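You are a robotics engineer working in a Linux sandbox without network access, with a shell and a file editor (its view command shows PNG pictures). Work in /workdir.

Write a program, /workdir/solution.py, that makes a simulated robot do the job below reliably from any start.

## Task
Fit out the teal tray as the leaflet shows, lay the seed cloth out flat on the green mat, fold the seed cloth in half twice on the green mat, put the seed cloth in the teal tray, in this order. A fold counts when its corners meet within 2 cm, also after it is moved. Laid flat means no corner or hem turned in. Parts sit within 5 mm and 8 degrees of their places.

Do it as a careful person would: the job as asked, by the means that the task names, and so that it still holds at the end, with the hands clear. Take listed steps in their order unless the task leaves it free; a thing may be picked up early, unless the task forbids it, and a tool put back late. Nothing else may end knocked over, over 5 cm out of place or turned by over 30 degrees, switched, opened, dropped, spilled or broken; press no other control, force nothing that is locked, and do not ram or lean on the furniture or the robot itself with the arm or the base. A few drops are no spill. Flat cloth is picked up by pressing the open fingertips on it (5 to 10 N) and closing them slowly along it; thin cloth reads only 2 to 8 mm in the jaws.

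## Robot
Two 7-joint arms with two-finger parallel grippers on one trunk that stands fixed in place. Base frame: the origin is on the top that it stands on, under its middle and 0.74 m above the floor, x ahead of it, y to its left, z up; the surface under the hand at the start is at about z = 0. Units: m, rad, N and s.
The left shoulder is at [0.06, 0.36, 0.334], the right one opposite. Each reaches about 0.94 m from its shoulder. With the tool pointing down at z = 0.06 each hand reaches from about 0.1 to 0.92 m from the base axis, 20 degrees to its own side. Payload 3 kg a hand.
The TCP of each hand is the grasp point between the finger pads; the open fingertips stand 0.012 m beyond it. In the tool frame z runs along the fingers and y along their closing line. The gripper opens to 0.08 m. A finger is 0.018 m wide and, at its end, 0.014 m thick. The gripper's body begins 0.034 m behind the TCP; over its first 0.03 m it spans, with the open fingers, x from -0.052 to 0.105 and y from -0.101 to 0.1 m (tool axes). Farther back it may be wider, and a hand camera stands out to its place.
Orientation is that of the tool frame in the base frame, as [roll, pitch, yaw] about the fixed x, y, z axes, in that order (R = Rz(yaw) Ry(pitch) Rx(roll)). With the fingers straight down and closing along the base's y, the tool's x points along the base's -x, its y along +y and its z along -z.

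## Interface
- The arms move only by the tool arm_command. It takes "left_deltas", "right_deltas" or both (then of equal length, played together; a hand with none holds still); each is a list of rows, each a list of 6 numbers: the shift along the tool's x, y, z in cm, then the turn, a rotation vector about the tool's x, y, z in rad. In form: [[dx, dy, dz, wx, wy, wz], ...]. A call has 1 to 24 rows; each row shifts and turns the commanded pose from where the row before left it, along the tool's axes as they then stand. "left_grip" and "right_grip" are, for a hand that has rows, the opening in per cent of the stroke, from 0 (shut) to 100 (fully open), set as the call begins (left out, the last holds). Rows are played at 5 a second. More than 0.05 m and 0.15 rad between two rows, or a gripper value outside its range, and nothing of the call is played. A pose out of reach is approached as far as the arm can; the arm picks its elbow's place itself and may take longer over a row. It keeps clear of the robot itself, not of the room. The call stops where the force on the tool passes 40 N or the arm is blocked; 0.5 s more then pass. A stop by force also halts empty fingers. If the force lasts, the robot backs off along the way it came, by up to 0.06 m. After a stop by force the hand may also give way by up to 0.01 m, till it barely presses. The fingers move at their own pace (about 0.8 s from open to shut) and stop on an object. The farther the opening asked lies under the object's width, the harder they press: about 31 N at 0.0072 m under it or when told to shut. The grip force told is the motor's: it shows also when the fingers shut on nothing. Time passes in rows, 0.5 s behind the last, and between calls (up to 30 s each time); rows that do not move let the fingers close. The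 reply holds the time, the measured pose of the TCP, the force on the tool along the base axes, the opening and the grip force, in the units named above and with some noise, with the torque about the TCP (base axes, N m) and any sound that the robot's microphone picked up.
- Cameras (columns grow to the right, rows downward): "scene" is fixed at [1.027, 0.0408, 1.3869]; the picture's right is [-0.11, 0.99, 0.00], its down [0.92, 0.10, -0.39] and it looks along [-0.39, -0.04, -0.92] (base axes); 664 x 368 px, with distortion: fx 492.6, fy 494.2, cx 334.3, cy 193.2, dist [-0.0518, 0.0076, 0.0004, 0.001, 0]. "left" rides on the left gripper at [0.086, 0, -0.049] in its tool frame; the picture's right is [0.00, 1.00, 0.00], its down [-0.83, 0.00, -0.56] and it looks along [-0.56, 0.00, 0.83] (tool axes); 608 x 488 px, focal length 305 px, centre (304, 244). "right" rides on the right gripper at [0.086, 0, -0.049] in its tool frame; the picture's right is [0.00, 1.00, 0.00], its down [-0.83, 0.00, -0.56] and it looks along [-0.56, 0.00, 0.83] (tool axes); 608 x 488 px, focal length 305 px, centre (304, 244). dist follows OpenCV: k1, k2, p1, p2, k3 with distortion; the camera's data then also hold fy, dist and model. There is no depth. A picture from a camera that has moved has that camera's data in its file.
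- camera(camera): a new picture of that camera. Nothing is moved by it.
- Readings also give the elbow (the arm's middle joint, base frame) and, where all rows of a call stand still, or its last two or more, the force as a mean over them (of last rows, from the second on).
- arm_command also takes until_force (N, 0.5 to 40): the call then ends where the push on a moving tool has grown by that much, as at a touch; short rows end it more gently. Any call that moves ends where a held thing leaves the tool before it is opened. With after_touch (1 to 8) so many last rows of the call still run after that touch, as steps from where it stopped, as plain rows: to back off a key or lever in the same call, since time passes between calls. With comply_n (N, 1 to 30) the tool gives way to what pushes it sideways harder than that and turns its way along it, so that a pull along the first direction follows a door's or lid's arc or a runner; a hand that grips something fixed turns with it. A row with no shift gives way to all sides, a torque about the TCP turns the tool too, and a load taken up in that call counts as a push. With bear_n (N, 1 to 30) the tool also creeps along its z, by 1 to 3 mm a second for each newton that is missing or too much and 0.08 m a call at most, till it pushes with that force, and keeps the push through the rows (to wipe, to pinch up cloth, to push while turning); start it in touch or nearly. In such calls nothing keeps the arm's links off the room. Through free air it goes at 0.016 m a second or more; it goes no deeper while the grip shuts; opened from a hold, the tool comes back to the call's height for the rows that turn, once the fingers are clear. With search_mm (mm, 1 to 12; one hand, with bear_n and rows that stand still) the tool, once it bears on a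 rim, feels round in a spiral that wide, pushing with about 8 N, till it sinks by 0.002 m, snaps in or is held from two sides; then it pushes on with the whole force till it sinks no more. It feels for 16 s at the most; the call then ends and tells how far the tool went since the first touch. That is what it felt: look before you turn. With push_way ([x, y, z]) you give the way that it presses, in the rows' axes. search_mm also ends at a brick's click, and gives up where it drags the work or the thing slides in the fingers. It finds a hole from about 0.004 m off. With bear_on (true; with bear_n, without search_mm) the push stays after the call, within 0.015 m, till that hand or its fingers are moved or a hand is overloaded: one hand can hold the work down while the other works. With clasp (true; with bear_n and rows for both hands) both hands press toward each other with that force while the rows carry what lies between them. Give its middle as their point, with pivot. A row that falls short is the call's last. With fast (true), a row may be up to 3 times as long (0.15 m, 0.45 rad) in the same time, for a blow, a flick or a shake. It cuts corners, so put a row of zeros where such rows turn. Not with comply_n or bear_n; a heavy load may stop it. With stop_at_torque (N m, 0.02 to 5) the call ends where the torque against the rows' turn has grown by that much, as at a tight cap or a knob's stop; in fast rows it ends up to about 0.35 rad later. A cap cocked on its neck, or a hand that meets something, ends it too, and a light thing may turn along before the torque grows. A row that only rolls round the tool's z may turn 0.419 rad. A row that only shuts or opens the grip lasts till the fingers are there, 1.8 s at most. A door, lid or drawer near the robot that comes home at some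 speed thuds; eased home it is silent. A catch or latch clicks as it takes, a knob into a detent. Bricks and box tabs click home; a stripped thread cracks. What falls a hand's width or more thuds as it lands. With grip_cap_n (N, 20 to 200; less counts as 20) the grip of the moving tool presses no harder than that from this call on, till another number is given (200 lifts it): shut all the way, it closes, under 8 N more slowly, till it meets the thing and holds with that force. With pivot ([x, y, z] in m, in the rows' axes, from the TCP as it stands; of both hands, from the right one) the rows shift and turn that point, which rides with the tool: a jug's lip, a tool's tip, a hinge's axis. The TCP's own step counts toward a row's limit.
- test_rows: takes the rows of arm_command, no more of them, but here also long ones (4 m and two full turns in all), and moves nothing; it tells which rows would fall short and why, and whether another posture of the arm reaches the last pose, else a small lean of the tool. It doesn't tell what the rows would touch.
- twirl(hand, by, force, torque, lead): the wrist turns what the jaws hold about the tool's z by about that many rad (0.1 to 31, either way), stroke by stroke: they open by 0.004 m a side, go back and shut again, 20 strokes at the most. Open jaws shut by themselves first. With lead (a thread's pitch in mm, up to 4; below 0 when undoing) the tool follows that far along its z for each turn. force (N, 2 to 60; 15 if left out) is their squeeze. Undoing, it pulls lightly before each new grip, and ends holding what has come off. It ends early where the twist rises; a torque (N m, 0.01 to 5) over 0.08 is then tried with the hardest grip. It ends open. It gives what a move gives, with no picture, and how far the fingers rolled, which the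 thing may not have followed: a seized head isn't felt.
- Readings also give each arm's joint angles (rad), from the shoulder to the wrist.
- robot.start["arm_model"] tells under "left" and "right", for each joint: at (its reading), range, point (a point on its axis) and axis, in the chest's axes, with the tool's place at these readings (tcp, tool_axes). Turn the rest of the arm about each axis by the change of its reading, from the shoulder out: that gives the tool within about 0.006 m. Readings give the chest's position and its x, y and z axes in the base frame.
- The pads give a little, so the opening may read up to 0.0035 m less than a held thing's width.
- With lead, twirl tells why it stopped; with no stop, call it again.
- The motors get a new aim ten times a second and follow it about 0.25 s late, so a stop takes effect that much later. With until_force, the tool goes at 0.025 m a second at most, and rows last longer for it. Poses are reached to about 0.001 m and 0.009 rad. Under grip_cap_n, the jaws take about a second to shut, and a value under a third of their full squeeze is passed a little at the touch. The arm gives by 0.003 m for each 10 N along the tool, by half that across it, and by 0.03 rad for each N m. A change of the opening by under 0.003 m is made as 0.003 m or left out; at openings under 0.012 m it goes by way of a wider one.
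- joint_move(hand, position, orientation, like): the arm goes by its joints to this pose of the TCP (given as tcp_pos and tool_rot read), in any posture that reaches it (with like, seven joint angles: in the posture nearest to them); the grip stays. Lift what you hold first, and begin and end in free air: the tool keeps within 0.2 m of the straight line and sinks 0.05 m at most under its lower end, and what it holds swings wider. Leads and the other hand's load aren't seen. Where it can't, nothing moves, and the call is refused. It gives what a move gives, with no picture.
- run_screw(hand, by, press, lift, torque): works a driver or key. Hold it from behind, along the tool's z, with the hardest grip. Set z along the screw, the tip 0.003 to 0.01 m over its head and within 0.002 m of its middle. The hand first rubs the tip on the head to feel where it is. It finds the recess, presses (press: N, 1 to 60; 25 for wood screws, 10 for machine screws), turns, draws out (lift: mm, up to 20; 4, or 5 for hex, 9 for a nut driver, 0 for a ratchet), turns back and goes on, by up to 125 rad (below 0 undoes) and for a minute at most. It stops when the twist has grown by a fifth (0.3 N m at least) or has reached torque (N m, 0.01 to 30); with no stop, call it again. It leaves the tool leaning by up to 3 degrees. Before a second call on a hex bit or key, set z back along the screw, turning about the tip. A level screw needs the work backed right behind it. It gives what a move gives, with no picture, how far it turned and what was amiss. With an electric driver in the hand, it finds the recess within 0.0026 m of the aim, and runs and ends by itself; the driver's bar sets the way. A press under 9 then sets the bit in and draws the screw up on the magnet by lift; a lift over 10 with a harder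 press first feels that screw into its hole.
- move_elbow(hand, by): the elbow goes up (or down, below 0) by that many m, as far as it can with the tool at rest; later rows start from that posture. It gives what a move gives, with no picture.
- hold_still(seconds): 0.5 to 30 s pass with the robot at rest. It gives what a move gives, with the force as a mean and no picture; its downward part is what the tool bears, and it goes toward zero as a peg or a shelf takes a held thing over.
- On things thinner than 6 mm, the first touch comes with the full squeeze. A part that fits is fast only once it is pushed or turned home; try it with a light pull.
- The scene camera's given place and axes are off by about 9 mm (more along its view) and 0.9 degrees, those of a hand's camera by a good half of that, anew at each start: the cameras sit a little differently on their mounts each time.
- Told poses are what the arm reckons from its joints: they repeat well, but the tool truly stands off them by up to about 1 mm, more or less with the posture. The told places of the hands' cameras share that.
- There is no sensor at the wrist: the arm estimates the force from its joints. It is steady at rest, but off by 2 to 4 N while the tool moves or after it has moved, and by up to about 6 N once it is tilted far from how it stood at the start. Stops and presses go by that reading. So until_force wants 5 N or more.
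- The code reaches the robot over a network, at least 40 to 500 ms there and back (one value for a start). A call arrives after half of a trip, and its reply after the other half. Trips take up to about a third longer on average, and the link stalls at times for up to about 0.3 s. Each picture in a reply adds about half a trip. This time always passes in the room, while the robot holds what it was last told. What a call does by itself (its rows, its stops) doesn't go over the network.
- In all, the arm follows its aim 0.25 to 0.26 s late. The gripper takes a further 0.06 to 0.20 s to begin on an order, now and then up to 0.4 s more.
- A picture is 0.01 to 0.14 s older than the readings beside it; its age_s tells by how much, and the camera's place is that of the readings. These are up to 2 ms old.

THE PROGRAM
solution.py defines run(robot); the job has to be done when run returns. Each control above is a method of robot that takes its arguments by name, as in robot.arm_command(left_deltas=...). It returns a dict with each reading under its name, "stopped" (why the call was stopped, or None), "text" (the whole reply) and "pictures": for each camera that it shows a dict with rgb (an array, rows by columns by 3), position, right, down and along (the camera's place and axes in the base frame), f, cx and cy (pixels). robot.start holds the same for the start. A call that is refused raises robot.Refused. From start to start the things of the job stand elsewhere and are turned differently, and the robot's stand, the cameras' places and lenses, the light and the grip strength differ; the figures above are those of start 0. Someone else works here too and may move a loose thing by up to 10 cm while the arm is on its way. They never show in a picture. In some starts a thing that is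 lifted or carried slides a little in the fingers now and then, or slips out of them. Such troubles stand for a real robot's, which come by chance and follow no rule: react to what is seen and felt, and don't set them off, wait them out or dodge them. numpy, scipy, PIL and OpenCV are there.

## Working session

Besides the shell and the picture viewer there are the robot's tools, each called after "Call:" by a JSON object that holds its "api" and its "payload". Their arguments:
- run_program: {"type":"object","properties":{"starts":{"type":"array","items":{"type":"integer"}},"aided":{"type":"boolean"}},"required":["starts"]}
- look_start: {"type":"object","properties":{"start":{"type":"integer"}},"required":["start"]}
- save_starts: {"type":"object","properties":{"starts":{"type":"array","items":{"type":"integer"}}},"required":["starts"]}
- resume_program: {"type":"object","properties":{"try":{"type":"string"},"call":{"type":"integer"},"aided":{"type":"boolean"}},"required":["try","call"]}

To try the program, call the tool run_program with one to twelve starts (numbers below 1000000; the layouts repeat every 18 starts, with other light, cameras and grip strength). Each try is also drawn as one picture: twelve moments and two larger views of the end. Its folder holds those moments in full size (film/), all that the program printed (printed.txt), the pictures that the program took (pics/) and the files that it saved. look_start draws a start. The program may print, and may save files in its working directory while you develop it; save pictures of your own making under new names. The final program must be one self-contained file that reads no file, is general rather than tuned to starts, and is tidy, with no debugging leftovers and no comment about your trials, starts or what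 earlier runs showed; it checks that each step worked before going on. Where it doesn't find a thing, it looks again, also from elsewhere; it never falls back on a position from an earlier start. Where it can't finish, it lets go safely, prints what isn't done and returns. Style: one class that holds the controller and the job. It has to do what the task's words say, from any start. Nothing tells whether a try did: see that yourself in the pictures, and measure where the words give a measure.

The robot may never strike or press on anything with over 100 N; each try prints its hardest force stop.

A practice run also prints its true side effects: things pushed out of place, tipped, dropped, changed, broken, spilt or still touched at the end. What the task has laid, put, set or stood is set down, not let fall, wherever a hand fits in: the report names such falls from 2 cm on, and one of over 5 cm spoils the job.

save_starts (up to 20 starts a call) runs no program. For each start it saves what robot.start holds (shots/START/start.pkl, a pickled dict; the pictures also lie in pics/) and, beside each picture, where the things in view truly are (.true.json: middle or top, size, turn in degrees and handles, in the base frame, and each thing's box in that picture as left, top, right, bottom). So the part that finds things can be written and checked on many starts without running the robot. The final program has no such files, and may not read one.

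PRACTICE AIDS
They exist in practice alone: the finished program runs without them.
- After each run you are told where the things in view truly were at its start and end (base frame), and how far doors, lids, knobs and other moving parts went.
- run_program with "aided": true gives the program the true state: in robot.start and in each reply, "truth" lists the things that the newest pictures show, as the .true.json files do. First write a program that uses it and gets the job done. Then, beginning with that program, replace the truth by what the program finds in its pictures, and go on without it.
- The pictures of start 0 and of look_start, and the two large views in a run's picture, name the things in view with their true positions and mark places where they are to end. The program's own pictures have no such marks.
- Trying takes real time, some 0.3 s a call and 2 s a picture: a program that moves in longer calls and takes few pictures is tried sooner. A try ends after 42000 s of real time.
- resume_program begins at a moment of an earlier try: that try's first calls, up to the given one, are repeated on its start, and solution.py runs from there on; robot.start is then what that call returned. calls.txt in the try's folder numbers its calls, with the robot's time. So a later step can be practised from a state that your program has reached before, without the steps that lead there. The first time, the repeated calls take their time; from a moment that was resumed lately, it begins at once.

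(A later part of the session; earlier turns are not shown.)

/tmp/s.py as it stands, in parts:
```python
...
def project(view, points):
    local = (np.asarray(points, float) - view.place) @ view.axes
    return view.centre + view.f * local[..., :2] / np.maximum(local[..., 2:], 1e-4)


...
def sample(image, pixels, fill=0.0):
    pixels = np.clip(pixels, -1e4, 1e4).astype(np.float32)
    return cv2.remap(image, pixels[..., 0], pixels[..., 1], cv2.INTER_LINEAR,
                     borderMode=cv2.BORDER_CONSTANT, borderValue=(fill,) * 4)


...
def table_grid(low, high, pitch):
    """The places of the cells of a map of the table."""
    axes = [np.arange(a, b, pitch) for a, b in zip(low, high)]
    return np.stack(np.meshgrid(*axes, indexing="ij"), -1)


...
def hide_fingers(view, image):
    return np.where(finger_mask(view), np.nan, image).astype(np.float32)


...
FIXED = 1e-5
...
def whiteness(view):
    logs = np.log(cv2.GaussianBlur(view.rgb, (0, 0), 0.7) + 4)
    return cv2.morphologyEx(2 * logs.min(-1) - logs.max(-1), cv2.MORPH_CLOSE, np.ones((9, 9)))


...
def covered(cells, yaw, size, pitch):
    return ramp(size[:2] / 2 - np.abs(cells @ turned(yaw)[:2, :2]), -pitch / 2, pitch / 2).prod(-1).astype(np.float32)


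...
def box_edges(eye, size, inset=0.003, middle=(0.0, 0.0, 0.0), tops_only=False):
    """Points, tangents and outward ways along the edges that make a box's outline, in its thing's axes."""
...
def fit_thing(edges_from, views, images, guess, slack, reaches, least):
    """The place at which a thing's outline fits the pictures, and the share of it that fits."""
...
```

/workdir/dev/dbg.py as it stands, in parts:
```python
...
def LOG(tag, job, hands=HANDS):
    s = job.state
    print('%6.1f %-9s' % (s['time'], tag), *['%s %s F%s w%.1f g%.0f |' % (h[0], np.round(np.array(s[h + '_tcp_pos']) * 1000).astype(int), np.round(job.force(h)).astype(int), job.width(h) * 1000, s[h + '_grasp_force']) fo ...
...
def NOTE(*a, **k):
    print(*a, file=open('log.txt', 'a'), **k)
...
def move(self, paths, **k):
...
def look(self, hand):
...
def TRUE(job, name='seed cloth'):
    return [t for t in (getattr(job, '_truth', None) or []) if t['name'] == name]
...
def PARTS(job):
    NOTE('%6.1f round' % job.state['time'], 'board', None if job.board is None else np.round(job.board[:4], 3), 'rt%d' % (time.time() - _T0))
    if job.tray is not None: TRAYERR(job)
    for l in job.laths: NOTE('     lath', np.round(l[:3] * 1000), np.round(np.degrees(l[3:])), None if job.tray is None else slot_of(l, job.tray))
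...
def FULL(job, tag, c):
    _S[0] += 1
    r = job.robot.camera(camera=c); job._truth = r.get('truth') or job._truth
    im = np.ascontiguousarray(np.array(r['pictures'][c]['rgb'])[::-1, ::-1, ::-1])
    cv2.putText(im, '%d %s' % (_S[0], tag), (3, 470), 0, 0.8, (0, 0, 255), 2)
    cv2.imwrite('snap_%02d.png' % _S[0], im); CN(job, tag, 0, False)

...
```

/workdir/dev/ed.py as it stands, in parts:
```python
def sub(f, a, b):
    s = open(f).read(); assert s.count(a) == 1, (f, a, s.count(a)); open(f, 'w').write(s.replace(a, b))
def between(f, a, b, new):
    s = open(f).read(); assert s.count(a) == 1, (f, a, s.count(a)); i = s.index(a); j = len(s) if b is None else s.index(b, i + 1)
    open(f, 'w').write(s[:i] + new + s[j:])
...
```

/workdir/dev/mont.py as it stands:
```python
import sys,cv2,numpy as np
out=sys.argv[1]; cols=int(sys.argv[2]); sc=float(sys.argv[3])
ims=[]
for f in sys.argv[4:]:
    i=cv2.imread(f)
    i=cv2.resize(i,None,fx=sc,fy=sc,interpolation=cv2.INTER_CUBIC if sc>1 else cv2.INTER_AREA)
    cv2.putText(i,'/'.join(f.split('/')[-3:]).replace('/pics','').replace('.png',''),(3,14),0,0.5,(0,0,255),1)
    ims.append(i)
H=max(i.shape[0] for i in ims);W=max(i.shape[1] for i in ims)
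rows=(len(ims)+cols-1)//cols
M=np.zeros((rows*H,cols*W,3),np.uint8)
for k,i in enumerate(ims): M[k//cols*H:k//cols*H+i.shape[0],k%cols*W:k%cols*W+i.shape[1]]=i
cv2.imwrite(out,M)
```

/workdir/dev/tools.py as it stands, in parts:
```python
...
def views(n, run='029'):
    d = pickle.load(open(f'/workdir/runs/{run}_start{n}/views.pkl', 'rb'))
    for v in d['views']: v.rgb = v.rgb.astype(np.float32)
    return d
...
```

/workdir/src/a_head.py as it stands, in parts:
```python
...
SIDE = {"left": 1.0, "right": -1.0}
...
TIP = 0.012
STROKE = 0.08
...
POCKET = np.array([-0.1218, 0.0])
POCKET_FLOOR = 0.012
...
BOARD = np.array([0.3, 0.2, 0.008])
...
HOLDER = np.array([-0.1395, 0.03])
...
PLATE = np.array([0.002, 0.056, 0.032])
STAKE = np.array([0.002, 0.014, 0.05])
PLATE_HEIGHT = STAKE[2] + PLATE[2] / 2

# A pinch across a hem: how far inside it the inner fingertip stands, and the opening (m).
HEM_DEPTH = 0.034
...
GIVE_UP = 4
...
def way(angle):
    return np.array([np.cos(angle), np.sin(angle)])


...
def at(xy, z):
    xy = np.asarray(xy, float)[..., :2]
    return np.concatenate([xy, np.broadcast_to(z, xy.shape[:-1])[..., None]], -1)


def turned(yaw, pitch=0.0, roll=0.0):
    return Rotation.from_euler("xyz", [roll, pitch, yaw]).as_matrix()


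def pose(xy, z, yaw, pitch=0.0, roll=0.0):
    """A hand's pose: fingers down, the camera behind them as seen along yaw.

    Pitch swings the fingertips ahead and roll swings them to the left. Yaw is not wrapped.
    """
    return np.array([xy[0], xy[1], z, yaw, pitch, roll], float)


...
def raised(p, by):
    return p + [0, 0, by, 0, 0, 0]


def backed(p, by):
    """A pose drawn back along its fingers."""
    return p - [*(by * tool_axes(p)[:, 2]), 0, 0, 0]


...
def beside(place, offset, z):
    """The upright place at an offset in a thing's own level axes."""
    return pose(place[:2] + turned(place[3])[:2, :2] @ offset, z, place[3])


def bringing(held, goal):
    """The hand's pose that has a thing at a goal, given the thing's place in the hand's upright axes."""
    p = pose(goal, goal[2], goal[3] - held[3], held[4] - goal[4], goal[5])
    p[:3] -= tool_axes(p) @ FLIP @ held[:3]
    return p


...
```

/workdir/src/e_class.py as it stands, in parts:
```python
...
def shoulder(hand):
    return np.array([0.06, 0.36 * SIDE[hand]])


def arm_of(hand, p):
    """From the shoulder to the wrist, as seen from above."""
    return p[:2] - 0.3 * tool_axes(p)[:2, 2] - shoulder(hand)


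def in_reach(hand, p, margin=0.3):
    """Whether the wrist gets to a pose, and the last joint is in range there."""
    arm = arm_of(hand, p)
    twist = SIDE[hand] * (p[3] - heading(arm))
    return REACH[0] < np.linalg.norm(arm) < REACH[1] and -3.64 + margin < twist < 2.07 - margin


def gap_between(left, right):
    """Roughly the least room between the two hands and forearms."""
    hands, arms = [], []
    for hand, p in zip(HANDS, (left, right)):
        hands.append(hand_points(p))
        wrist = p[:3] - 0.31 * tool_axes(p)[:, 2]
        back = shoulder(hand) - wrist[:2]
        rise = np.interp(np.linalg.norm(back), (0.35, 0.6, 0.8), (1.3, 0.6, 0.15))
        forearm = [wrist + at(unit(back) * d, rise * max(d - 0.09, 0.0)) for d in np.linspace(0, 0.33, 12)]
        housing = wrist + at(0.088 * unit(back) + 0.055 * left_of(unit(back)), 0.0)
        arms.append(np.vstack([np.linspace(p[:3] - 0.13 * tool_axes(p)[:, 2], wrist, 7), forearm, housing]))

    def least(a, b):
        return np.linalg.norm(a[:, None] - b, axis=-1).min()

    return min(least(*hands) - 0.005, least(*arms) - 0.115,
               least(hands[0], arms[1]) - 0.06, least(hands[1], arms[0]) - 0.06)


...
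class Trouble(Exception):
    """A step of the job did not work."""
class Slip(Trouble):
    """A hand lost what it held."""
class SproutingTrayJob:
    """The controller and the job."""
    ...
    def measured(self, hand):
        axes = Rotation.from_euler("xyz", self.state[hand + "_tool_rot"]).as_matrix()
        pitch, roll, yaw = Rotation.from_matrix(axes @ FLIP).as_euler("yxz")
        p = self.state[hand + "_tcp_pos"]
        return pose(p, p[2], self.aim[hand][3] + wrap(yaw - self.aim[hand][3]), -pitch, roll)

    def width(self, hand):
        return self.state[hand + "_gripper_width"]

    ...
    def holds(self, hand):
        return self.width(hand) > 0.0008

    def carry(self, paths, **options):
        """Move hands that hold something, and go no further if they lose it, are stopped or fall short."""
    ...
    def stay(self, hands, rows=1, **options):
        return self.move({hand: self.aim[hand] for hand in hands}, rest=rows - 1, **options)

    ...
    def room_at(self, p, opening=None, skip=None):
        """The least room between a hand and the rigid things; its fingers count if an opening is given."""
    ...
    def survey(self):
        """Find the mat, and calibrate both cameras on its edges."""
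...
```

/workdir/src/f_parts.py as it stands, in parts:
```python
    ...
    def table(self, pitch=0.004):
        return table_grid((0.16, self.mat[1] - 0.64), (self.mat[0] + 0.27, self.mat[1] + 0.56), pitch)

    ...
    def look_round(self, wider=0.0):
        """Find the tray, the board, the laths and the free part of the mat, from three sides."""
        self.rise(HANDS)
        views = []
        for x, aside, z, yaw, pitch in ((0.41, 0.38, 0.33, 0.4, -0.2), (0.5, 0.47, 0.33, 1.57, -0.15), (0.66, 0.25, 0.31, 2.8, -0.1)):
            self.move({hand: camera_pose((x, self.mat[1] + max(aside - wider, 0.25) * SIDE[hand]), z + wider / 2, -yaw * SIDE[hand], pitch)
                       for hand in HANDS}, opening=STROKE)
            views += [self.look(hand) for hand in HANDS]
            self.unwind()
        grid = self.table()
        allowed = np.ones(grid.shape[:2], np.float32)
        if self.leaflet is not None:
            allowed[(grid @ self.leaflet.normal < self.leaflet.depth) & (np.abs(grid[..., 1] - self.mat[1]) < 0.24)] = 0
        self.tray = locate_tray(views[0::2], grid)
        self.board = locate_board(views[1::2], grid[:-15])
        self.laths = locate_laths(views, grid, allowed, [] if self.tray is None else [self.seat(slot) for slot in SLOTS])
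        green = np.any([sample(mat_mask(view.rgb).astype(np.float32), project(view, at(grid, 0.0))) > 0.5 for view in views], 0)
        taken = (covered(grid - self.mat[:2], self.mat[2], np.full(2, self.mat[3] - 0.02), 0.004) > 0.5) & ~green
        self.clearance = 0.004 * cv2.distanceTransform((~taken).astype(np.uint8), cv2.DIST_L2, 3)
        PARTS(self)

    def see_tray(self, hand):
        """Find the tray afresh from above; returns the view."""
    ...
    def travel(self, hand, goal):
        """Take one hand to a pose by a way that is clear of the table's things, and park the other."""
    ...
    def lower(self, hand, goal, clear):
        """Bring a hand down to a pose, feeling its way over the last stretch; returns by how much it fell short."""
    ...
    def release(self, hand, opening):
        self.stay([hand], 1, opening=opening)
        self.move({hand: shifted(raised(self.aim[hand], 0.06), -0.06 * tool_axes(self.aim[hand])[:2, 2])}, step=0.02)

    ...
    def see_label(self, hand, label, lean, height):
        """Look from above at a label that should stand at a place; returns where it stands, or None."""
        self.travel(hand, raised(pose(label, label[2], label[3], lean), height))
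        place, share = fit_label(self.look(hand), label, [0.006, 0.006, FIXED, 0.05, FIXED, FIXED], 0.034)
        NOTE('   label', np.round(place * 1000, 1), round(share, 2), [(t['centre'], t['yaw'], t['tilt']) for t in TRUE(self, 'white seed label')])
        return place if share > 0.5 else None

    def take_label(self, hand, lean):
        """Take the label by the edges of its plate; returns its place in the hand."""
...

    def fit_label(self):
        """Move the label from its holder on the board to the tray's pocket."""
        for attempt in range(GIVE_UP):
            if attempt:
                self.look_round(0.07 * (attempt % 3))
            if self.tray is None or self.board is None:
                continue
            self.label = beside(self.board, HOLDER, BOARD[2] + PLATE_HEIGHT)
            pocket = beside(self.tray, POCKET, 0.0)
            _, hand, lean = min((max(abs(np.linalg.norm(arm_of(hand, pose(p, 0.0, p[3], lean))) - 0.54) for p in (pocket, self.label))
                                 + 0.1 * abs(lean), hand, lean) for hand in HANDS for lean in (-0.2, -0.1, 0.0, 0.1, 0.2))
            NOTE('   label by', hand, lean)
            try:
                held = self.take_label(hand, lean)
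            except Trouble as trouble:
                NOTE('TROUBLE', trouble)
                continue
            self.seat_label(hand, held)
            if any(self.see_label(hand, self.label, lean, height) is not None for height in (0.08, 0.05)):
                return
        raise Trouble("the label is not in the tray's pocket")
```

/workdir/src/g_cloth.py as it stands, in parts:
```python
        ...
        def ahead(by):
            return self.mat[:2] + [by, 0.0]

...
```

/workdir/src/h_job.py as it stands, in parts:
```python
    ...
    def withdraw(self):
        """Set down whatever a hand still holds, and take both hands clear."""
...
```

```bash
cd /workdir && cat src/c_parts_vision.py; sed -n 1,110p src/b_vision.py; tail -12 runs/108_start26/log.txt | cut -c1-260; tail -8 runs/108_start26/calls.txt | cut -c1-150
```

```text
# ---------------------------------------------------------------- the tray and its parts
# A thing's place is [x, y, z, yaw, pitch, roll] of its middle; a label's is that of its plate.

FIXED = 1e-5


def tealness(view):
    red, blue = chroma(view.rgb, 0.8)
    return hide_fingers(view, ramp(red - blue, 0.15, 0.6))


def yellowness(view):
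    red, blue = chroma(view.rgb, 0.8)
    return hide_fingers(view, np.clip(blue, 0.15, 0.6) * ramp(red, 0.1, 0.02))


def brownness(view):
    red, blue = chroma(view.rgb, 0.8)
    return hide_fingers(view, ramp(blue - red, 0.2, 0.36))


def whiteness(view):
    logs = np.log(cv2.GaussianBlur(view.rgb, (0, 0), 0.7) + 4)
    return cv2.morphologyEx(2 * logs.min(-1) - logs.max(-1), cv2.MORPH_CLOSE, np.ones((9, 9)))


def mean_map(views, images, grid, z):
    """What the views show, on average, on a level plane."""
    maps = np.array([sample(image, project(view, at(grid, z)), np.nan) for view, image in zip(views, images)])
    return (np.nansum(maps, 0) / np.maximum(np.isfinite(maps).sum(0), 1)).astype(np.float32)


def covered(cells, yaw, size, pitch):
    return ramp(size[:2] / 2 - np.abs(cells @ turned(yaw)[:2, :2]), -pitch / 2, pitch / 2).prod(-1).astype(np.float32)


def find_box(maps, grid, size, degrees):
    """The rectangle that holds most in one of some level maps ({z: map}): its mean there, and its place."""
    pitch = grid[1, 0, 0] - grid[0, 0, 0]
    reach = np.ceil(np.hypot(*size[:2]) / 2 / pitch) * pitch
    cells = table_grid((-reach, -reach), (reach + pitch / 2,) * 2, pitch)
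    found = []
    for yaw in np.radians(np.arange(-degrees, degrees, 3)):
        kernel = covered(cells, yaw, size, pitch)
        for z, level in maps.items():
            scores = cv2.filter2D(level, -1, kernel / kernel.sum(), borderType=cv2.BORDER_CONSTANT)
            found.append((scores.max(), pose(grid.reshape(-1, 2)[scores.argmax()], z, yaw)))
    return max(found, key=lambda option: option[0])


def box_edges(eye, size, inset=0.003, middle=(0.0, 0.0, 0.0), tops_only=False):
    """Points, tangents and outward ways along the edges that make a box's outline, in its thing's axes."""
    parts = [np.zeros((3, 0, 3))]
    for i, a, b in product(range(3), (-1, 1), (-1, 1)):
        along, first, second = np.roll(np.eye(3), -i, 0) * [[1], [a], [b]]
        shows = [(eye - middle) @ normal > size @ np.abs(normal) / 2 for normal in (first, second)]
        if shows[0] != shows[1] and size[i] > 2 * inset and (not tops_only or (first + second)[2] > 0):
            steps = np.linspace(-1, 1, int(np.clip(size[i] / 0.004, 6, 30)))[:, None] * (size[i] / 2 - inset)
            parts.append(np.broadcast_arrays(middle + steps * along + (first + second) * size / 2, along, first + second))
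    return np.concatenate(parts, 1)


def fit_thing(edges_from, views, images, guess, slack, reaches, least):
    """The place at which a thing's outline fits the pictures, and the share of it that fits."""
    place = guess = np.array(guess, float)
    for reach in reaches:
        edges = [edges_from((view.place - place[:3]) @ turned(*place[3:])) for view in views]

        def model(trial):
            axes = turned(*trial[3:]).T
            return [(view, points @ axes + trial[:3], *(ways @ axes)) for view, (points, *ways) in zip(views, edges)]

        place, share = fit_edges(model, place, guess, slack, images, reach, least)
    return place, share


def fit_tray(views, guess):
    return fit_thing(lambda eye: box_edges(eye, TRAY, 0.02, tops_only=True), views, [tealness(view) for view in views],
                     guess, [0.01, 0.01, FIXED, 0.05, FIXED, FIXED], (14, 6, 3, 2), 0.15)


def fit_lath(views, images, guess, slack, reaches=(10, 5, 3, 2), size=LATH):
    return fit_thing(lambda eye: box_edges(eye, size), views, images, guess, slack, reaches, 0.05)


def fit_label(view, guess, slack, sunk):
    """Fit the label, of whose pointed stake so much is out of sight."""
    def edges_from(eye):
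        edges = np.concatenate([box_edges(eye, PLATE), box_edges(eye, STAKE, 0.002, (0.0, 0.0, STAKE[2] / 2 - PLATE_HEIGHT))], 1)
        aside, up = np.abs(edges[0, :, 1]), edges[0, :, 2] + PLATE_HEIGHT
        joint = (np.abs(up - STAKE[2]) < 0.001) & (aside < STAKE[1] / 2 + 0.001)
        edges[0, up < 0.001, 1] *= 0.3
        return edges[:, ~joint & (np.abs(up - 0.004) > 0.003) & (up > sunk - 0.001)]

    return fit_thing(edges_from, [view], [whiteness(view)], guess, slack, (14, 7, 4, 2), 0.15)


def locate_tray(views, grid):
    """The tray's place, or None. Laths and cloth may lie in it, and count neither for nor against it."""
    votes = [np.where((yellowness(view) > 0.3) | pale_mask(view.rgb, 240), np.nan, 2 * ramp(tealness(view), 0.2, 0.5) - 1)
             for view in views]
    score, guess = find_box({TRAY[2] / 2: mean_map(views, votes, grid, 0.025)}, grid, TRAY, 45)
    place, share = fit_tray(views, guess)
    return place if score > -0.45 and share > 0.4 else None


def locate_pocket(view, tray):
    """The middle of the pocket's dark slot, or None if it is not about where the tray has it."""
    cells = table_grid((-0.0065, -0.0125), (0.0065, 0.0125), 0.00025)
    spots = tray[:2] + (POCKET + cells) @ turned(tray[3])[:2, :2].T
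    green = sample(np.ascontiguousarray(view.rgb[..., 1]), project(view, at(spots, POCKET_THROAT)))
    light = cv2.blur(green, (57, 11))[5:-5, 28:-28]
    if light.min() > 0.6 * np.median(green):
        return None
    return spots[5:-5, 28:-28].reshape(-1, 2)[light.argmin()]


def locate_board(views, grid):
    """The place of the board that the parts come on, or None."""
    images = [brownness(view) for view in views]
    score, guess = find_box({BOARD[2] / 2: mean_map(views, images, grid, BOARD[2])}, grid, BOARD, 90)
    place, _ = fit_thing(lambda eye: box_edges(eye, BOARD, 0.01), views, images, guess,
                         [0.005, 0.005, FIXED, 0.03, FIXED, FIXED], (8, 3), 0.2)
    return place if score > 0.5 else None


def locate_laths(views, grid, allowed, seats):
    """The places of up to four laths, the clearest first; seats are places where they may well be."""
    images = [yellowness(view) for view in views]
    maps = {z: allowed * mean_map(views, [ramp(image, 0.3, 0.45) for image in images], grid, z) for z in (0.008, 0.022, 0.036)}
    laths = []
    for _ in range(4):
        score, guess = find_box(maps, grid, LATH, 90)
        if score < 0.22:
            break
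        fits = [fit_lath(views, images, seat, [0.003, 0.003, 0.002, 0.02, 0.02, 0.1], (5, 3, 2))
                for seat in seats if np.linalg.norm((seat - guess)[:2]) < 0.02]
        if not fits or fits[0][1] < 0.5:
            fits += [fit_lath(views, images, [*guess[:5], roll], [0.01, 0.01, 0.008, 0.05, 0.06, 0.3])
                     for roll in (0.0, -0.7, 0.7, np.pi / 2)]
        place, share = max(fits, key=lambda fit: fit[1] - 0.06 * abs(np.sin(fit[0][5])))
        if share > 0.3:
            place[2] = max(place[2] + 0.001, np.abs(turned(*place[3:])[2, 1:]) @ LATH[1:] / 2)
            laths.append(np.append(place[:5], wrap(place[5], np.pi)))
        left = 1 - covered(grid - guess[:2], guess[3], LATH + 0.022, 0.004)
        maps = {z: level * left for z, level in maps.items()}
    return laths


def lath_ends(lath):
    return lath[:3] + np.outer([-1, 1], turned(*lath[3:])[:, 0]) * LATH[0] / 2


def slot_of(lath, tray):
    """The slot that a lath sits in, or None."""
    ends = (lath_ends(lath) - at(tray, TRAY_FLOOR + LATH[2] / 2)) @ turned(tray[3])
    slot = min(SLOTS, key=lambda across: abs(across - ends[:, 1].mean()))
    seated = np.abs(ends[:, 1] - slot).max() < 0.004 and abs(ends[:, 0].mean()) < 0.008 and ends[:, 2].max() < 0.009
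    return slot if seated and abs(lath[5]) < 0.5 else None


# ---------------------------------------------------------------- pictures

def make_view(picture, hand, opening):
    """A pinhole view: the picture, and its camera's place and axes as the robot tells them."""
    rgb = np.asarray(picture["rgb"], np.float32)
    f, cx, cy = picture["f"], picture["cx"], picture["cy"]
    if picture.get("dist") is not None:
        lens = np.array([[f, 0, cx], [0, picture.get("fy", f), cy], [0, 0, 1.0]])
        ideal = np.array([[f, 0, cx], [0, f, cy], [0, 0, 1.0]])
        rgb = cv2.undistort(rgb, lens, np.asarray(picture["dist"], float), None, ideal)
    axes = Rotation.from_matrix(np.column_stack([picture[k] for k in ("right", "down", "along")]))
    return SimpleNamespace(hand=hand, opening=opening, rgb=rgb, place=np.asarray(picture["position"], float),
                           axes=axes.as_matrix(), f=f, centre=np.array([cx, cy], float))


def remounted(view, offset):
    """The view with its camera shifted and turned in its own axes."""
    return SimpleNamespace(**{**vars(view), "place": view.place + view.axes @ offset[:3],
                              "axes": view.axes @ Rotation.from_rotvec(offset[3:]).as_matrix()})


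def seen_from_hand(view, p):
    """The view in the upright axes of a hand at a pose."""
    axes = tool_axes(p) @ FLIP
    return SimpleNamespace(**{**vars(view), "place": (view.place - p[:3]) @ axes, "axes": axes.T @ view.axes})


def project(view, points):
    local = (np.asarray(points, float) - view.place) @ view.axes
    return view.centre + view.f * local[..., :2] / np.maximum(local[..., 2:], 1e-4)


def on_plane(view, pixels, z=0.0):
    """Where the rays of some pixels meet a level plane."""
    rays = at((np.asarray(pixels, float) - view.centre) / view.f, 1.0) @ view.axes.T
    return view.place + rays * (z - view.place[2]) / np.minimum(rays[..., 2:], -1e-3)


def sample(image, pixels, fill=0.0):
    pixels = np.clip(pixels, -1e4, 1e4).astype(np.float32)
    return cv2.remap(image, pixels[..., 0], pixels[..., 1], cv2.INTER_LINEAR,
                     borderMode=cv2.BORDER_CONSTANT, borderValue=(fill,) * 4)


def chroma(rgb, blur=1.0):
    """log(G/R) and log(G/B): colour without brightness."""
    logs = np.log(cv2.GaussianBlur(rgb, (0, 0), blur) + 4.0)
    return logs[..., 1] - logs[..., 0], logs[..., 1] - logs[..., 2]


def mat_mask(rgb):
    red, blue = chroma(rgb, 1.5)
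    return (red > 0.1) & (red + blue > 0.25) & (red - blue < 0.46)


def finger_mask(view):
    """The part of a hand's picture where its own fingers can be."""
    v, u = np.indices(view.rgb.shape[:2])
    below = (v - view.centre[1]) / view.f
    rise = ramp(below, 0.3, 0.8)
    aside = np.abs(u - view.centre[0]) / view.f * (0.095 - 0.045 * rise) - view.opening / 2
    return (below > 0.22) & (aside > -0.017) & (aside < 0.022 + 0.008 * rise)


def table_grid(low, high, pitch):
    """The places of the cells of a map of the table."""
    axes = [np.arange(a, b, pitch) for a, b in zip(low, high)]
    return np.stack(np.meshgrid(*axes, indexing="ij"), -1)


def contour_of(mask, grid):
    """The outline of a map's largest patch, in metres, or None."""
    found = cv2.findContours(mask.astype(np.uint8), cv2.RETR_EXTERNAL, cv2.CHAIN_APPROX_NONE)[0]
    if not found:
        return None
    cells = max(found, key=cv2.contourArea)[:, 0]
    return grid[cells[:, 1], cells[:, 0]]


def area_of(polygon):
    return 0.5 * float(cross(polygon, np.roll(polygon, -1, 0)).sum())


def find_edges(view, image, points, tangents, outward, reach, least):
    """Look across a model's edges for the steepest outward fall of an image (NaN is unseen).

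    Returns the pixels found, the edges' normals in the picture, which points found one and which are in view.
    """
    pixels = project(view, points)
    along = unit(project(view, points + 1e-3 * tangents) - pixels)
    normals = along[:, ::-1] * [1, -1]
    normals *= np.sign(((project(view, points + 1e-3 * outward) - pixels) * normals).sum(1))[:, None]
    steps = np.arange(-reach - 2, reach + 2.01, 0.5)
    line = pixels[:, None] + steps[:, None] * normals[:, None]
    profile = np.mean([sample(image, line + k * along[:, None], np.nan) for k in (-2, -1, 0, 1, 2)], 0)
    seen = np.isfinite(profile).all(1)
    profile = cv2.GaussianBlur(np.nan_to_num(profile), (7, 1), 1.2, borderType=cv2.BORDER_REPLICATE)
    fall = profile[:, :-6] - profile[:, 6:]
    best = fall[:, 1:-1].argmax(1) + 1
    before, peak, after = (fall[np.arange(len(best)), best + k] for k in (-1, 0, 1))
    shift = np.clip(0.5 * (before - after) / np.minimum(before - 2 * peak + after, -1e-9), -1, 1)
    found = seen & (peak > least) & (peak >= np.maximum(before, after))
    return pixels + (steps[best + 3] + 0.5 * shift)[:, None] * normals, normals, found, seen


def fit_edges(model, params, guess, slack, images, reach, least):
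    """One round of fitting a model's edges to pictures, looking so many pixels to either side.

    model(params) lists (view, points, tangents, outward) for each image; slack is how far each
    parameter may well be from the guess. Returns the parameters and the share of edge that fits.
 425.3 round board [ 0.514 -0.32   0.004  0.067] rt405
   tray [536.1 329.8] -6.0 ([0.537, 0.33, 0.016], 84.0)
     lath [545. 407.  11.] [-6.  0. -9.] 0.078
     lath [538. 356.  10.] [-6. -0.  7.] 0.026
     lath [534. 304.  10.] [-6.  0.  1.] -0.026
     lath [526. 252.  11.] [-6. -1.  1.] -0.078
   label by left 0.0
   label [ 373.7 -300.3   74.    67.7    0.     0. ] 0.85 [([0.374, -0.3, 0.049], 94.0, 2)]
   label [ 373.9 -299.9   74.    66.8    0.     0. ] 0.92 [([0.374, -0.3, 0.049], 94.0, 2)]
 448.1 lowered   l [ 374 -300   78] F[0 5 0] w80.0 g0 |  rt419
 449.9 shut      l [ 374 -300   78] F[0 4 0] w56.0 g30 |  rt421
 453.2 SHORT left [ 0.547  0.329  0.201 -0.104 -0.25   0.   ] off 643 [ 1.14  0.81 -0.09  1.27  0.08  1.06  1.1 ] [0.186, 0.1042, 0.493] stopped in row 4 (left hand): the held thing left the tool; the commanded pose is now the measured one || left joints allow
251 444.4 s arm_command
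252 444.6 s camera
253 445.9 s arm_command
254 448.1 s arm_command
255 449.9 s arm_command
256 451.6 s arm_command
257 453.2 s arm_command
258 454.9 s arm_command
```

```bash
cd /workdir && ls runs/108_start26/film | tail -4; ls runs/108_start26/pics | tail -6; python dev/mont.py v/a.png 2 1.0 $(ls runs/108_start26/film/*.png | tail -2) $(ls runs/108_start26/pics/*.png | tail -1) $(ls runs/108_start18/pics/*left.png | sed -n '36p'); grep -h -B3 -A1 "left the tool" runs/108_start{20,22,23,26}/log.txt | grep -E "lifted|SHORT" | cut -c1-130 | head -20; grep -A8 "label by" runs/055_start3/log.txt | cut -c1-150
```

```text
08_261s.png
09_307s.png
10_382s.png
11_455s.png
285_right.json
285_right.png
290_left.json
290_left.png
292_left.json
292_left.png
 150.8 lifted    r [ 558 -287   98] F[ 0 -1  0] w22.9 g42 |  rt158
 153.1 SHORT right [0.494 0.205 0.115 0.    0.    0.   ] off 305 [ 0.52  0.23 -0.01  2.23  0.01  0.7   0.51] [0.1919, -0.2851, 0.6
  99.5 SHORT right [ 0.575 -0.147  0.09  -0.009 -0.02   0.   ] off 2 [ 0.64  0.44 -0.24  2.18  0.21  0.56  0.25] [0.238, -0.2509, 
  94.3 lifted    l [660 -84  81] F[ 0 -1 -1] w23.3 g23 |  rt98
 101.8 SHORT left [ 0.502  0.025  0.201 -0.12  -0.25   0.   ] off 2 [0.49 0.3  0.13 2.   0.09 1.07 0.44] [0.2051, 0.2698, 0.6119] 
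 144.8 lifted    l [490  27  84] F[ 0  0 -2] w23.3 g23 |  rt152
 146.5 SHORT left [ 0.526  0.224  0.201 -0.121 -0.25   0.   ] off 165 [ 0.71  0.18 -0.12  2.27  0.06  0.73  0.42] [0.1709, 0.2769,
 233.9 lifted    l [655 -83  83] F[ 0  1 -1] w19.0 g0 |  rt234
 235.1 SHORT left [ 0.66  -0.085  0.115 -1.571  0.     0.   ] off 27 [ 0.64  0.9   0.    1.32  0.    0.91 -0.93] [0.3, 0.181, 0.46
 337.8 lifted    l [658  75  83] F[-3  0 -2] w23.2 g31 |  rt320
 340.6 SHORT left [ 0.547  0.33   0.201 -0.104 -0.25   0.   ] off 107 [ 0.44  0.25 -0.19  2.12 -0.02  0.92 -0.4 ] [0.208, 0.3071, 
 453.2 SHORT left [ 0.547  0.329  0.201 -0.104 -0.25   0.   ] off 643 [ 1.14  0.81 -0.09  1.27  0.08  1.06  1.1 ] [0.186, 0.1042, 
   label by left 0.0
   label [ 392.6 -252.    74.  -184.1    0.    -0. ] 1.0 [([0.393, -0.252, 0.049], 79.0, 2)]
   label [ 392.2 -251.6   74.  -183.1   -0.    -0. ] 1.0 [([0.393, -0.252, 0.049], 79.0, 2)]
 390.2 lowered   l [ 393 -252   77] F[0 2 2] w79.6 g0 |  rt400
 392.0 shut      l [ 394 -252   77] F[0 2 2] w55.9 g28 |  rt402
 395.4 SHORT left [ 0.568  0.322  0.201 -0.212 -0.25   0.   ] off 503 [ 0.64  0.59  0.31  1.67 -0.18  0.93  0.82] [0.239, 0.196, 0.5532] stopped in ro
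```

View /workdir/v/a.png

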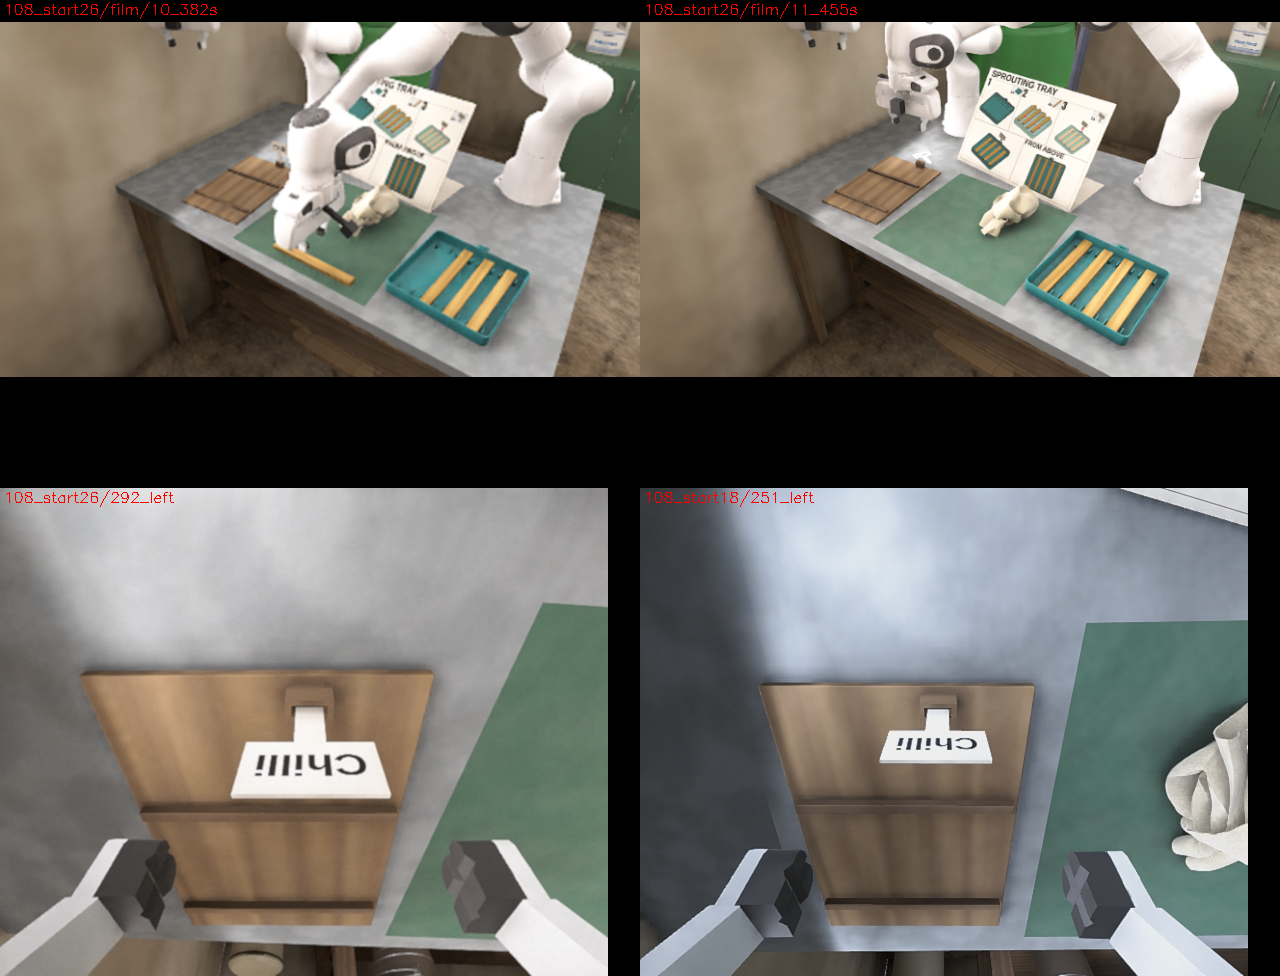

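```bash
cd /workdir && grep -rhoE "changed by as much as was asked[^|]{0,200}" runs/0[0-3]*/printed.txt 2>/dev/null | sed -E 's/[0-9.]+/N/g' | sort | uniq -c | sort -rn | head -5; grep -h "lowered" runs/108_start2[12]/log.txt | cut -c1-70 | head -12; cat dev/build.sh dev/ed.py; cat dev/r_all.py; sed -n 110,167p src/b_vision.py
```

```text
      1 changed by as much as was asked; the commanded pose now lies on the row's line, as far along as the tool got rt N
      1 changed by as much as was asked; the commanded pose now lies on the row's line, as far along as the tool got
  50.4 lowered   r [ 585 -208   24] F[0 0 1] w45.9 g0 |  rt59
  63.2 lowered   r [555 111  15] F[0 1 2] w23.1 g40 | stopped in row 5
  84.4 lowered   l [516 111  14] F[0 1 0] w45.9 g0 |  rt87
 105.0 lowered   l [534 409  18] F[0 0 1] w23.1 g41 | stopped in row 1
 152.5 lowered   r [ 559 -286   30] F[ 0  0 -1] w45.9 g0 |  rt151
 165.8 lowered   r [556 110  13] F[1 2 2] w23.1 g40 |  rt165
 186.7 lowered   l [518 110  15] F[1 0 1] w45.6 g0 |  rt179
 206.4 lowered   l [526 360  20] F[ 0 -1  1] w23.1 g40 | stopped in ro
 248.3 lowered   r [ 444 -392   30] F[1 1 0] w45.9 g0 |  rt237
 265.3 lowered   r [600 110  15] F[ 0 -2  3] w23.1 g40 |  rt256
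 286.7 lowered   l [519 111  14] F[0 0 1] w45.6 g0 |  rt270
 306.1 lowered   l [514 309  18] F[1 0 1] w23.1 g40 | stopped in row 1
#!/bin/bash
# build.sh runner [show.pkl]
cd /workdir; cat src/*.py dev/dbg.py > solution.py
if [ -n "$2" ]; then python3 - "$2" >> solution.py <<'P'
import sys,pickle,base64
d=pickle.load(open(sys.argv[1],'rb')); d.pop('edge',None)
print('_STATE = %r'%base64.b64encode(pickle.dumps(d)))
P
fi
cat dev/$1.py >> solution.py; python3 -m py_compile solution.py; date
def sub(f, a, b):
    s = open(f).read(); assert s.count(a) == 1, (f, a, s.count(a)); open(f, 'w').write(s.replace(a, b))
def between(f, a, b, new):
    s = open(f).read(); assert s.count(a) == 1, (f, a, s.count(a)); i = s.index(a); j = len(s) if b is None else s.index(b, i + 1)
    open(f, 'w').write(s[:i] + new + s[j:])
A, B, C, D, E, F, G = ['/workdir/src/' + n + '.py' for n in ('a_head', 'b_vision', 'c_parts_vision', 'd_cloth_vision', 'e_class', 'f_parts', 'g_cloth')]
DBG = '/workdir/dev/dbg.py'
H = '/workdir/src/h_job.py'

    parameter may well be from the guess. Returns the parameters and the share of edge that fits.
    """
    hits = [find_edges(view, image, *edges, reach, least) for (view, *edges), image in zip(model(params), images)]

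    def misses(trial):
        return np.concatenate([((project(view, points) - pixels) * normals).sum(1)[found]
                               for (view, points, *_), (pixels, normals, found, _) in zip(model(trial), hits)])

    params = least_squares(lambda trial: np.append(misses(trial), (trial - guess) / slack), params,
                           x_scale=slack, loss="cauchy", f_scale=max(0.5, reach / 4), max_nfev=25).x
    return params, np.sum(np.abs(misses(params)) < 1.2) / max(20, sum(seen.sum() for *_, seen in hits))


def hide_fingers(view, image):
    return np.where(finger_mask(view), np.nan, image).astype(np.float32)


# ---------------------------------------------------------------- the mat and the cameras' mounts

def locate_mat(views):
    """The mat's middle, turn and size, roughly, or None."""
    grid = table_grid((0.15, -0.6), (0.9, 0.6), 0.003)
    green = np.any([sample(mat_mask(v.rgb).astype(np.float32), project(v, at(grid, 0.0))) > 0.5 for v in views], 0)
    edge = contour_of(cv2.morphologyEx(green.astype(np.uint8), cv2.MORPH_OPEN, np.ones((7, 7))), grid)
    if edge is None or abs(area_of(edge)) < 0.06:
        return None
    centre, size, degrees = cv2.minAreaRect(edge.astype(np.float32))
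    return np.array([*centre, wrap(np.radians(degrees), np.pi / 2), np.mean(size)])


def calibrate(views, mat):
    """Find the mat and how each hand's camera truly sits, from views of the mat's edges."""
    gains = {}
    for hand in HANDS:
        green = np.vstack([v.rgb[mat_mask(v.rgb)] for v in views if v.hand == hand])
        logs = np.log(np.median(green, 0) + 4.0)
        red, blue = logs[1] - logs[[0, 2]] - MAT_CHROMA
        gains[hand] = np.exp([red, 0.0, blue]).astype(np.float32)
    images = []
    for view in views:
        rgb = view.rgb * gains[view.hand]
        red, blue = chroma(rgb)
        greenness = (rgb[..., 1] - 0.5 * (rgb[..., 0] + rgb[..., 2])) / np.median(rgb[mat_mask(rgb)][:, 1])
        other = cv2.dilate(((red > 0.5) | (red < -0.13)).astype(np.uint8), np.ones((3, 3))) > 0
        images.append(hide_fingers(view, np.where(other, np.nan, greenness)))

    def model(params):
        edges = outline(rectangle(params[12:14], params[14], params[15], params[16]), 40, 0.01)
        mounts = dict(zip(HANDS, params[:12].reshape(2, 6)))
        return [(remounted(view, mounts[view.hand]), *edges) for view in views]

    params = guess = np.array([0.0] * 12 + [*mat, mat[3]])
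    for reach in (16, 8, 3, 2):
        params, share = fit_edges(model, params, guess, ([0.006] * 3 + [0.012] * 3) * 2 + [0.05] * 5, images, reach, 0.05)
    mounts = dict(zip(HANDS, params[:12].reshape(2, 6)))
    return gains, mounts, np.append(params[12:15], params[15:].mean()), share
```

```bash
cd /workdir && cp -r src dev/old/src_108 && python - <<'E'
import sys; sys.path.insert(0,'dev')
from ed import *
between(C,'def fit_label(view','def locate_tray','''def label_edges(eye, sunk):
    """The outline of the label, of whose pointed stake so much is out of sight."""
    edges = np.concatenate([box_edges(eye, PLATE), box_edges(eye, STAKE, 0.002, (0.0, 0.0, STAKE[2] / 2 - PLATE_HEIGHT))], 1)
    aside, up = np.abs(edges[0, :, 1]), edges[0, :, 2] + PLATE_HEIGHT
    joint = (np.abs(up - STAKE[2]) < 0.001) & (aside < STAKE[1] / 2 + 0.001)
    edges[0, up < 0.001, 1] *= 0.3
    return edges[:, ~joint & (np.abs(up - 0.004) > 0.003) & (up > sunk - 0.001)]


def fit_label(view, guess, slack, sunk):
    return fit_thing(lambda eye: label_edges(eye, sunk), [view], [whiteness(view)], guess, slack, (14, 7, 4, 2), 0.15)


def fit_fallen_label(views, guess, slack):
    """Fit a label that lies on one face; its own x then points from the stake to the plate."""
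    lying = turned(0.0, np.pi / 2)
    return fit_thing(lambda eye: label_edges(eye @ lying, 0.0) @ lying.T, views, [whiteness(view) for view in views],
                     guess, slack, (8, 4, 2), 0.06)


''')
sub(C,'def lath_ends(lath):','''def edge_ways(level, least):
    """Which way a map grows brighter in each cell; as long for a faint edge as for a strong one."""
    slopes = np.nan_to_num(np.gradient(level))
    return (slopes / np.maximum(np.hypot(*slopes), least)).astype(np.float32)


def locate_fallen_label(views, grid):
    """The place of a label that lies on the table or on one of its things, found by its outline, or None."""
    pitch = grid[1, 0, 0] - grid[0, 0, 0]
    cells = table_grid((-0.072, -0.072), (0.072 + pitch / 2,) * 2, pitch)
    images = [hide_fingers(view, whiteness(view)) for view in views]
    maps = {}
    for z in (0.002, 0.006, 0.01, 0.014, 0.018, 0.024, 0.03):
        levels = [sample(image, project(view, at(grid, z)), np.nan) for view, image in zip(views, images)]
        maps[z] = sum(edge_ways(level, 0.05) for level in levels) / np.maximum(np.isfinite(levels).sum(0, np.float32), 2)
    found = []
    for yaw in np.radians(np.arange(-180, 180, 5)):
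        shape = (covered(cells, yaw, PLATE[::-1], pitch)
                 + covered(cells + (PLATE_HEIGHT - STAKE[2] / 2) * way(yaw), yaw, STAKE[::-1], pitch))
        kernels = np.array(np.gradient(shape)) / np.hypot(*np.gradient(shape)).sum()
        for z, ways in maps.items():
            scores = sum(cv2.filter2D(level, -1, kernel, borderType=cv2.BORDER_CONSTANT) for level, kernel in zip(ways, kernels))
            found.append((scores.max(), pose(grid.reshape(-1, 2)[scores.argmax()], z, yaw)))
    score, guess = max(found, key=lambda option: option[0])
    place, share = fit_fallen_label(views, guess, [0.004, 0.004, 0.003, 0.1, 0.15, 0.1])
    NOTE('   fallen', round(score, 2), round(share, 2), np.round(guess * 1000).tolist(), np.round(place * 1000).tolist())
    return place if share > 0.4 else None


def lath_ends(lath):''')
sub(F,'''        PARTS(self)
''','''        PARTS(self)
        return views
''')
sub(F,'''"""Find the tray, the board, the laths and the free part of the mat, from three sides."""''','''"""Find the tray, the board, the laths and the free part of the mat, from three sides; returns the views."""''')
between(F,'    def fit_label(self):',None,'''    def stake_grips(self, hand, label):
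        """The ways in which a hand can take the fallen label by the edges of its stake, the best first."""
        grips = []
        for turns, offset in product(range(-2, 3), (0.046, 0.036, 0.029)):
            held = pose((offset * (-1) ** turns, 0.0), PLATE[0] / 2 - TIP, turns * np.pi)
            p = raised(bringing(held, pose(label, label[2], label[3])), offset * label[4])
            if in_reach(hand, p) and self.room_at(raised(p, 0.004), STAKE_OPENING) > 0.001:
                grips.append(SimpleNamespace(pose=p, held=held, worth=20 * held[0] + 40 * offset - 0.1 * abs(p[3] + SIDE[hand] * 0.9)))
        return sorted(grips, key=lambda grip: -grip.worth)

    def take_stake(self, hand, label):
        """Take the fallen label with the fingertips just clear of what it lies on; returns its place in the hand."""
        grip = self.stake_grips(hand, label)[0]
        self.move({hand: self.aim[hand]}, opening=STROKE)
        self.travel(hand, raised(grip.pose, 0.09))
        now, share = fit_fallen_label([self.look(hand)], label, [0.006, 0.006, FIXED, 0.1, FIXED, FIXED])
        NOTE('   hover label', hand, np.round(now * 1000).tolist(), round(share, 2), grip.held[0], [(t['centre'], t['yaw'], t['tilt']) for t in TRUE(self, 'white seed label')])
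        if share < 0.3:
            raise Trouble("the label is no longer where it was seen")
        self.stay([hand], 1, opening=STAKE_OPENING)
        goal = bringing(grip.held, pose(now, now[2], now[3]))
        self.lower(hand, pose(goal, max(grip.pose[2] - 0.007, TIP - 0.002), goal[3]), 0.025)
        self.stay([hand], 2)
        LOG('down', self, [hand])
        self.move({hand: pose(self.aim[hand], self.measured(hand)[2], goal[3])}, rest=1)
        for gap in (STAKE[1] + 0.004, 0.0):
            self.stay([hand], 2, opening=gap)
            LOG('shut', self, [hand])
        self.move({hand: raised(self.aim[hand], 0.01)}, step=0.004)
        LOG('lifted', self, [hand]); FULL(self, 'stake', hand)
        if abs(self.width(hand) - STAKE[1]) > 0.005:
            self.release(hand, STAKE_OPENING)
            raise Trouble("the fallen label could not be taken")
        return grip.held

    def lay_label(self, hand, held):
        """Lay the label on a free part of the mat, with its stake to the right hand; returns its place."""
        places = np.array([pose(self.mat[:2] + [x, y], PLATE[0] / 2, yaw)
                           for x, y, yaw in product(*[np.arange(-0.12, 0.13, 0.02)] * 2, np.pi / 4 * np.arange(-4, 5))])
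        spots = places[:, None, :2] + np.linspace(-0.09, 0.0, 4)[:, None] * way(places[:, 3]).T[:, None]
        room = sample(self.clearance, (spots - self.table()[0, 0])[..., ::-1] / 0.004, 1.0).min(1)
        for place in places[np.argsort(0.003 * np.abs(places[:, 3] - held[3] - self.aim[hand][3]) - np.minimum(room, 0.08) - 0.05 * places[:, 0])]:
            goal = bringing(held, place)
            if in_reach(hand, goal) and self.room_at(goal, STROKE) > 0.003 and self.can_pass(place):
                self.travel(hand, raised(goal, 0.1))
                self.lower(hand, raised(goal, 0.001), 0.025)
                self.release(hand, STAKE_OPENING)
                return place
        raise Trouble("there is no room on the mat for the label")

    def can_pass(self, label):
        """Whether the fallen label lies so that the right hand can take it with the plate pointing ahead."""
        return np.abs(label[4:]).max() < 0.08 and any(grip.held[0] > 0.04 for grip in self.stake_grips("right", label)[:1])

    def pass_label(self, label):
        """Pick up the fallen label and pass it to the left hand, which takes its plate; returns its place in that hand."""
        if not self.can_pass(label):
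            hands = [hand for hand in HANDS if self.stake_grips(hand, label)]
            if not hands:
                raise Trouble("the fallen label cannot be reached")
            hand = min(hands, key=lambda hand: abs(np.linalg.norm(label[:2] - shoulder(hand)) - 0.6))
            label = self.lay_label(hand, self.take_stake(hand, label))
        given, held = self.take_stake("right", label), pose((0.0, 0.0), -0.004, 0.0)
        meeting = self.mat[:2] + [0.04, 0.0]
        offer = bringing(given, pose(meeting, 0.22, np.pi / 2, -np.pi / 4))
        take = bringing(held, pose(meeting, 0.22, -np.pi / 2, -np.pi / 4))
        self.travel("right", offer)
        self.move({"left": [backed(take, 0.14), backed(take, 0.05)]}, opening=STROKE, rest=1)
        FULL(self, 'offered', 'left')
        if not self.holds("right"):
            raise Slip("what was held slipped from the fingers")
        if self.move({"left": take}, step=0.01, rest=1) or np.linalg.norm((self.aim["left"] - take)[:3]) > 0.004:
            raise Trouble("the hands could not meet")
        for gap in (PLATE[1] + 0.004, 0.0):
            self.stay(["left"], 2, opening=gap)
            LOG('passing', self)
        self.stay(["right"], 2, opening=STAKE_OPENING)
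        self.move({"right": backed(offer, 0.12)}, step=0.02)
        FULL(self, 'passed', 'left')
        self.carry({"left": pose(take, take[2], take[3])})
        return held

    def bring_label(self, fallen):
        """Bring the label to the tray's pocket, from where it has fallen or else from its holder on the board."""
        if fallen is not None:
            hand, lean, self.label = "left", 0.0, None
            held = self.pass_label(fallen)
        else:
            self.label = beside(self.board, HOLDER, BOARD[2] + PLATE_HEIGHT)
            hand, lean = label_hand(self.label, beside(self.tray, POCKET, 0.0))
            held = self.take_label(hand, lean)
        NOTE('   label by', hand, lean)
        self.seat_label(hand, held)

    def label_is_seated(self):
        seat = beside(self.tray, POCKET, POCKET_FLOOR + PLATE_HEIGHT)
        hand, lean = label_hand(seat)
        self.label = seat if any(self.see_label(hand, seat, lean, height) is not None for height in (0.08, 0.05)) else None
        return self.label is not None

    def fit_label(self):
        """Stand the label in the tray's pocket."""
        fallen = None
        for attempt in range(1, 2 * GIVE_UP):
            try:
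                if self.tray is None or (self.board is None and fallen is None):
                    raise Trouble("the tray or the board was not found")
                if attempt > 1 and fallen is None and self.label_is_seated():
                    return
                self.bring_label(fallen)
                if self.label_is_seated():
                    return
            except Trouble as trouble:
                NOTE('TROUBLE', trouble)
                self.withdraw()
            fallen = locate_fallen_label(self.look_round(0.07 * (attempt % 3)), self.table(0.002))
        raise Trouble("the label is not in the tray's pocket")
''')
sub(E,'def gap_between(left, right):','''def label_hand(*places):
    """The hand, and its pitch, that reaches a standing label most easily at some places."""
    return min((max(abs(np.linalg.norm(arm_of(hand, pose(p, 0.0, p[3], lean))) - 0.54) for p in places) + 0.1 * abs(lean), hand, lean)
               for hand in HANDS for lean in (-0.2, -0.1, 0.0, 0.1, 0.2))[1:]


def gap_between(left, right):''')
sub(A,'''PLATE_HEIGHT = STAKE[2] + PLATE[2] / 2
''','''PLATE_HEIGHT = STAKE[2] + PLATE[2] / 2
STAKE_OPENING = 0.026
''')
# after passing: hold with the lean that suits the pocket
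sub(F,'''pose((0.0, 0.0), -0.004, 0.0)
        meeting''','''pose((0.0, 0.0), -0.004, 0.0, -0.2)
        meeting''')
sub(F,'''            hand, lean, self.label = "left", 0.0, None
''','''            hand, self.label = "left", None
''')
sub(F,"NOTE('   label by', hand, lean)","NOTE('   label by', hand)")
E
grep -h "label by" runs/108_*/log.txt | sort | uniq -c
cat > dev/r_drop.py <<'E'

_sl = SproutingTrayJob.seat_label
_D = [0]
def seat_label(self, hand, held):
    _D[0] += 1
    if _D[0] > 1: return _sl(self, hand, held)
    rng = np.random.default_rng(int(1e6 * abs(self.tray[0])) % 100000)
    k = rng.choice([0, 0, 0.1, 0.2, 0.3, 0.8, 0.9, 1.0]); z = rng.uniform(0.12, 0.17)
    a = self.aim[hand]; b = pose((0.5, self.tray[1]), 0.17, a[3], -0.2)
    p = pose(a, z, *a[3:]) if k == 0 else pose((0.46, a[1]), 0.17, *a[3:]) * (1 - k) + k * b
    self.move({hand: [pose(a, p[2], *a[3:]), p]}); self.stay([hand], 3, opening=STROKE); NOTE('DROPPED', k, z)
    raise Slip('test')
SproutingTrayJob.seat_label = seat_label
def run(robot):
    job = SproutingTrayJob(robot); job.survey(); job.look_round()
    try: job.fit_label(); NOTE('LABEL OK')
    except Trouble as t: print(t)
    job.withdraw()
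E
dev/build.sh r_drop
```

```text
      6    label by left -0.1
      4    label by left 0.0
      2    label by right -0.2
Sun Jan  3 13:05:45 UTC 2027
```

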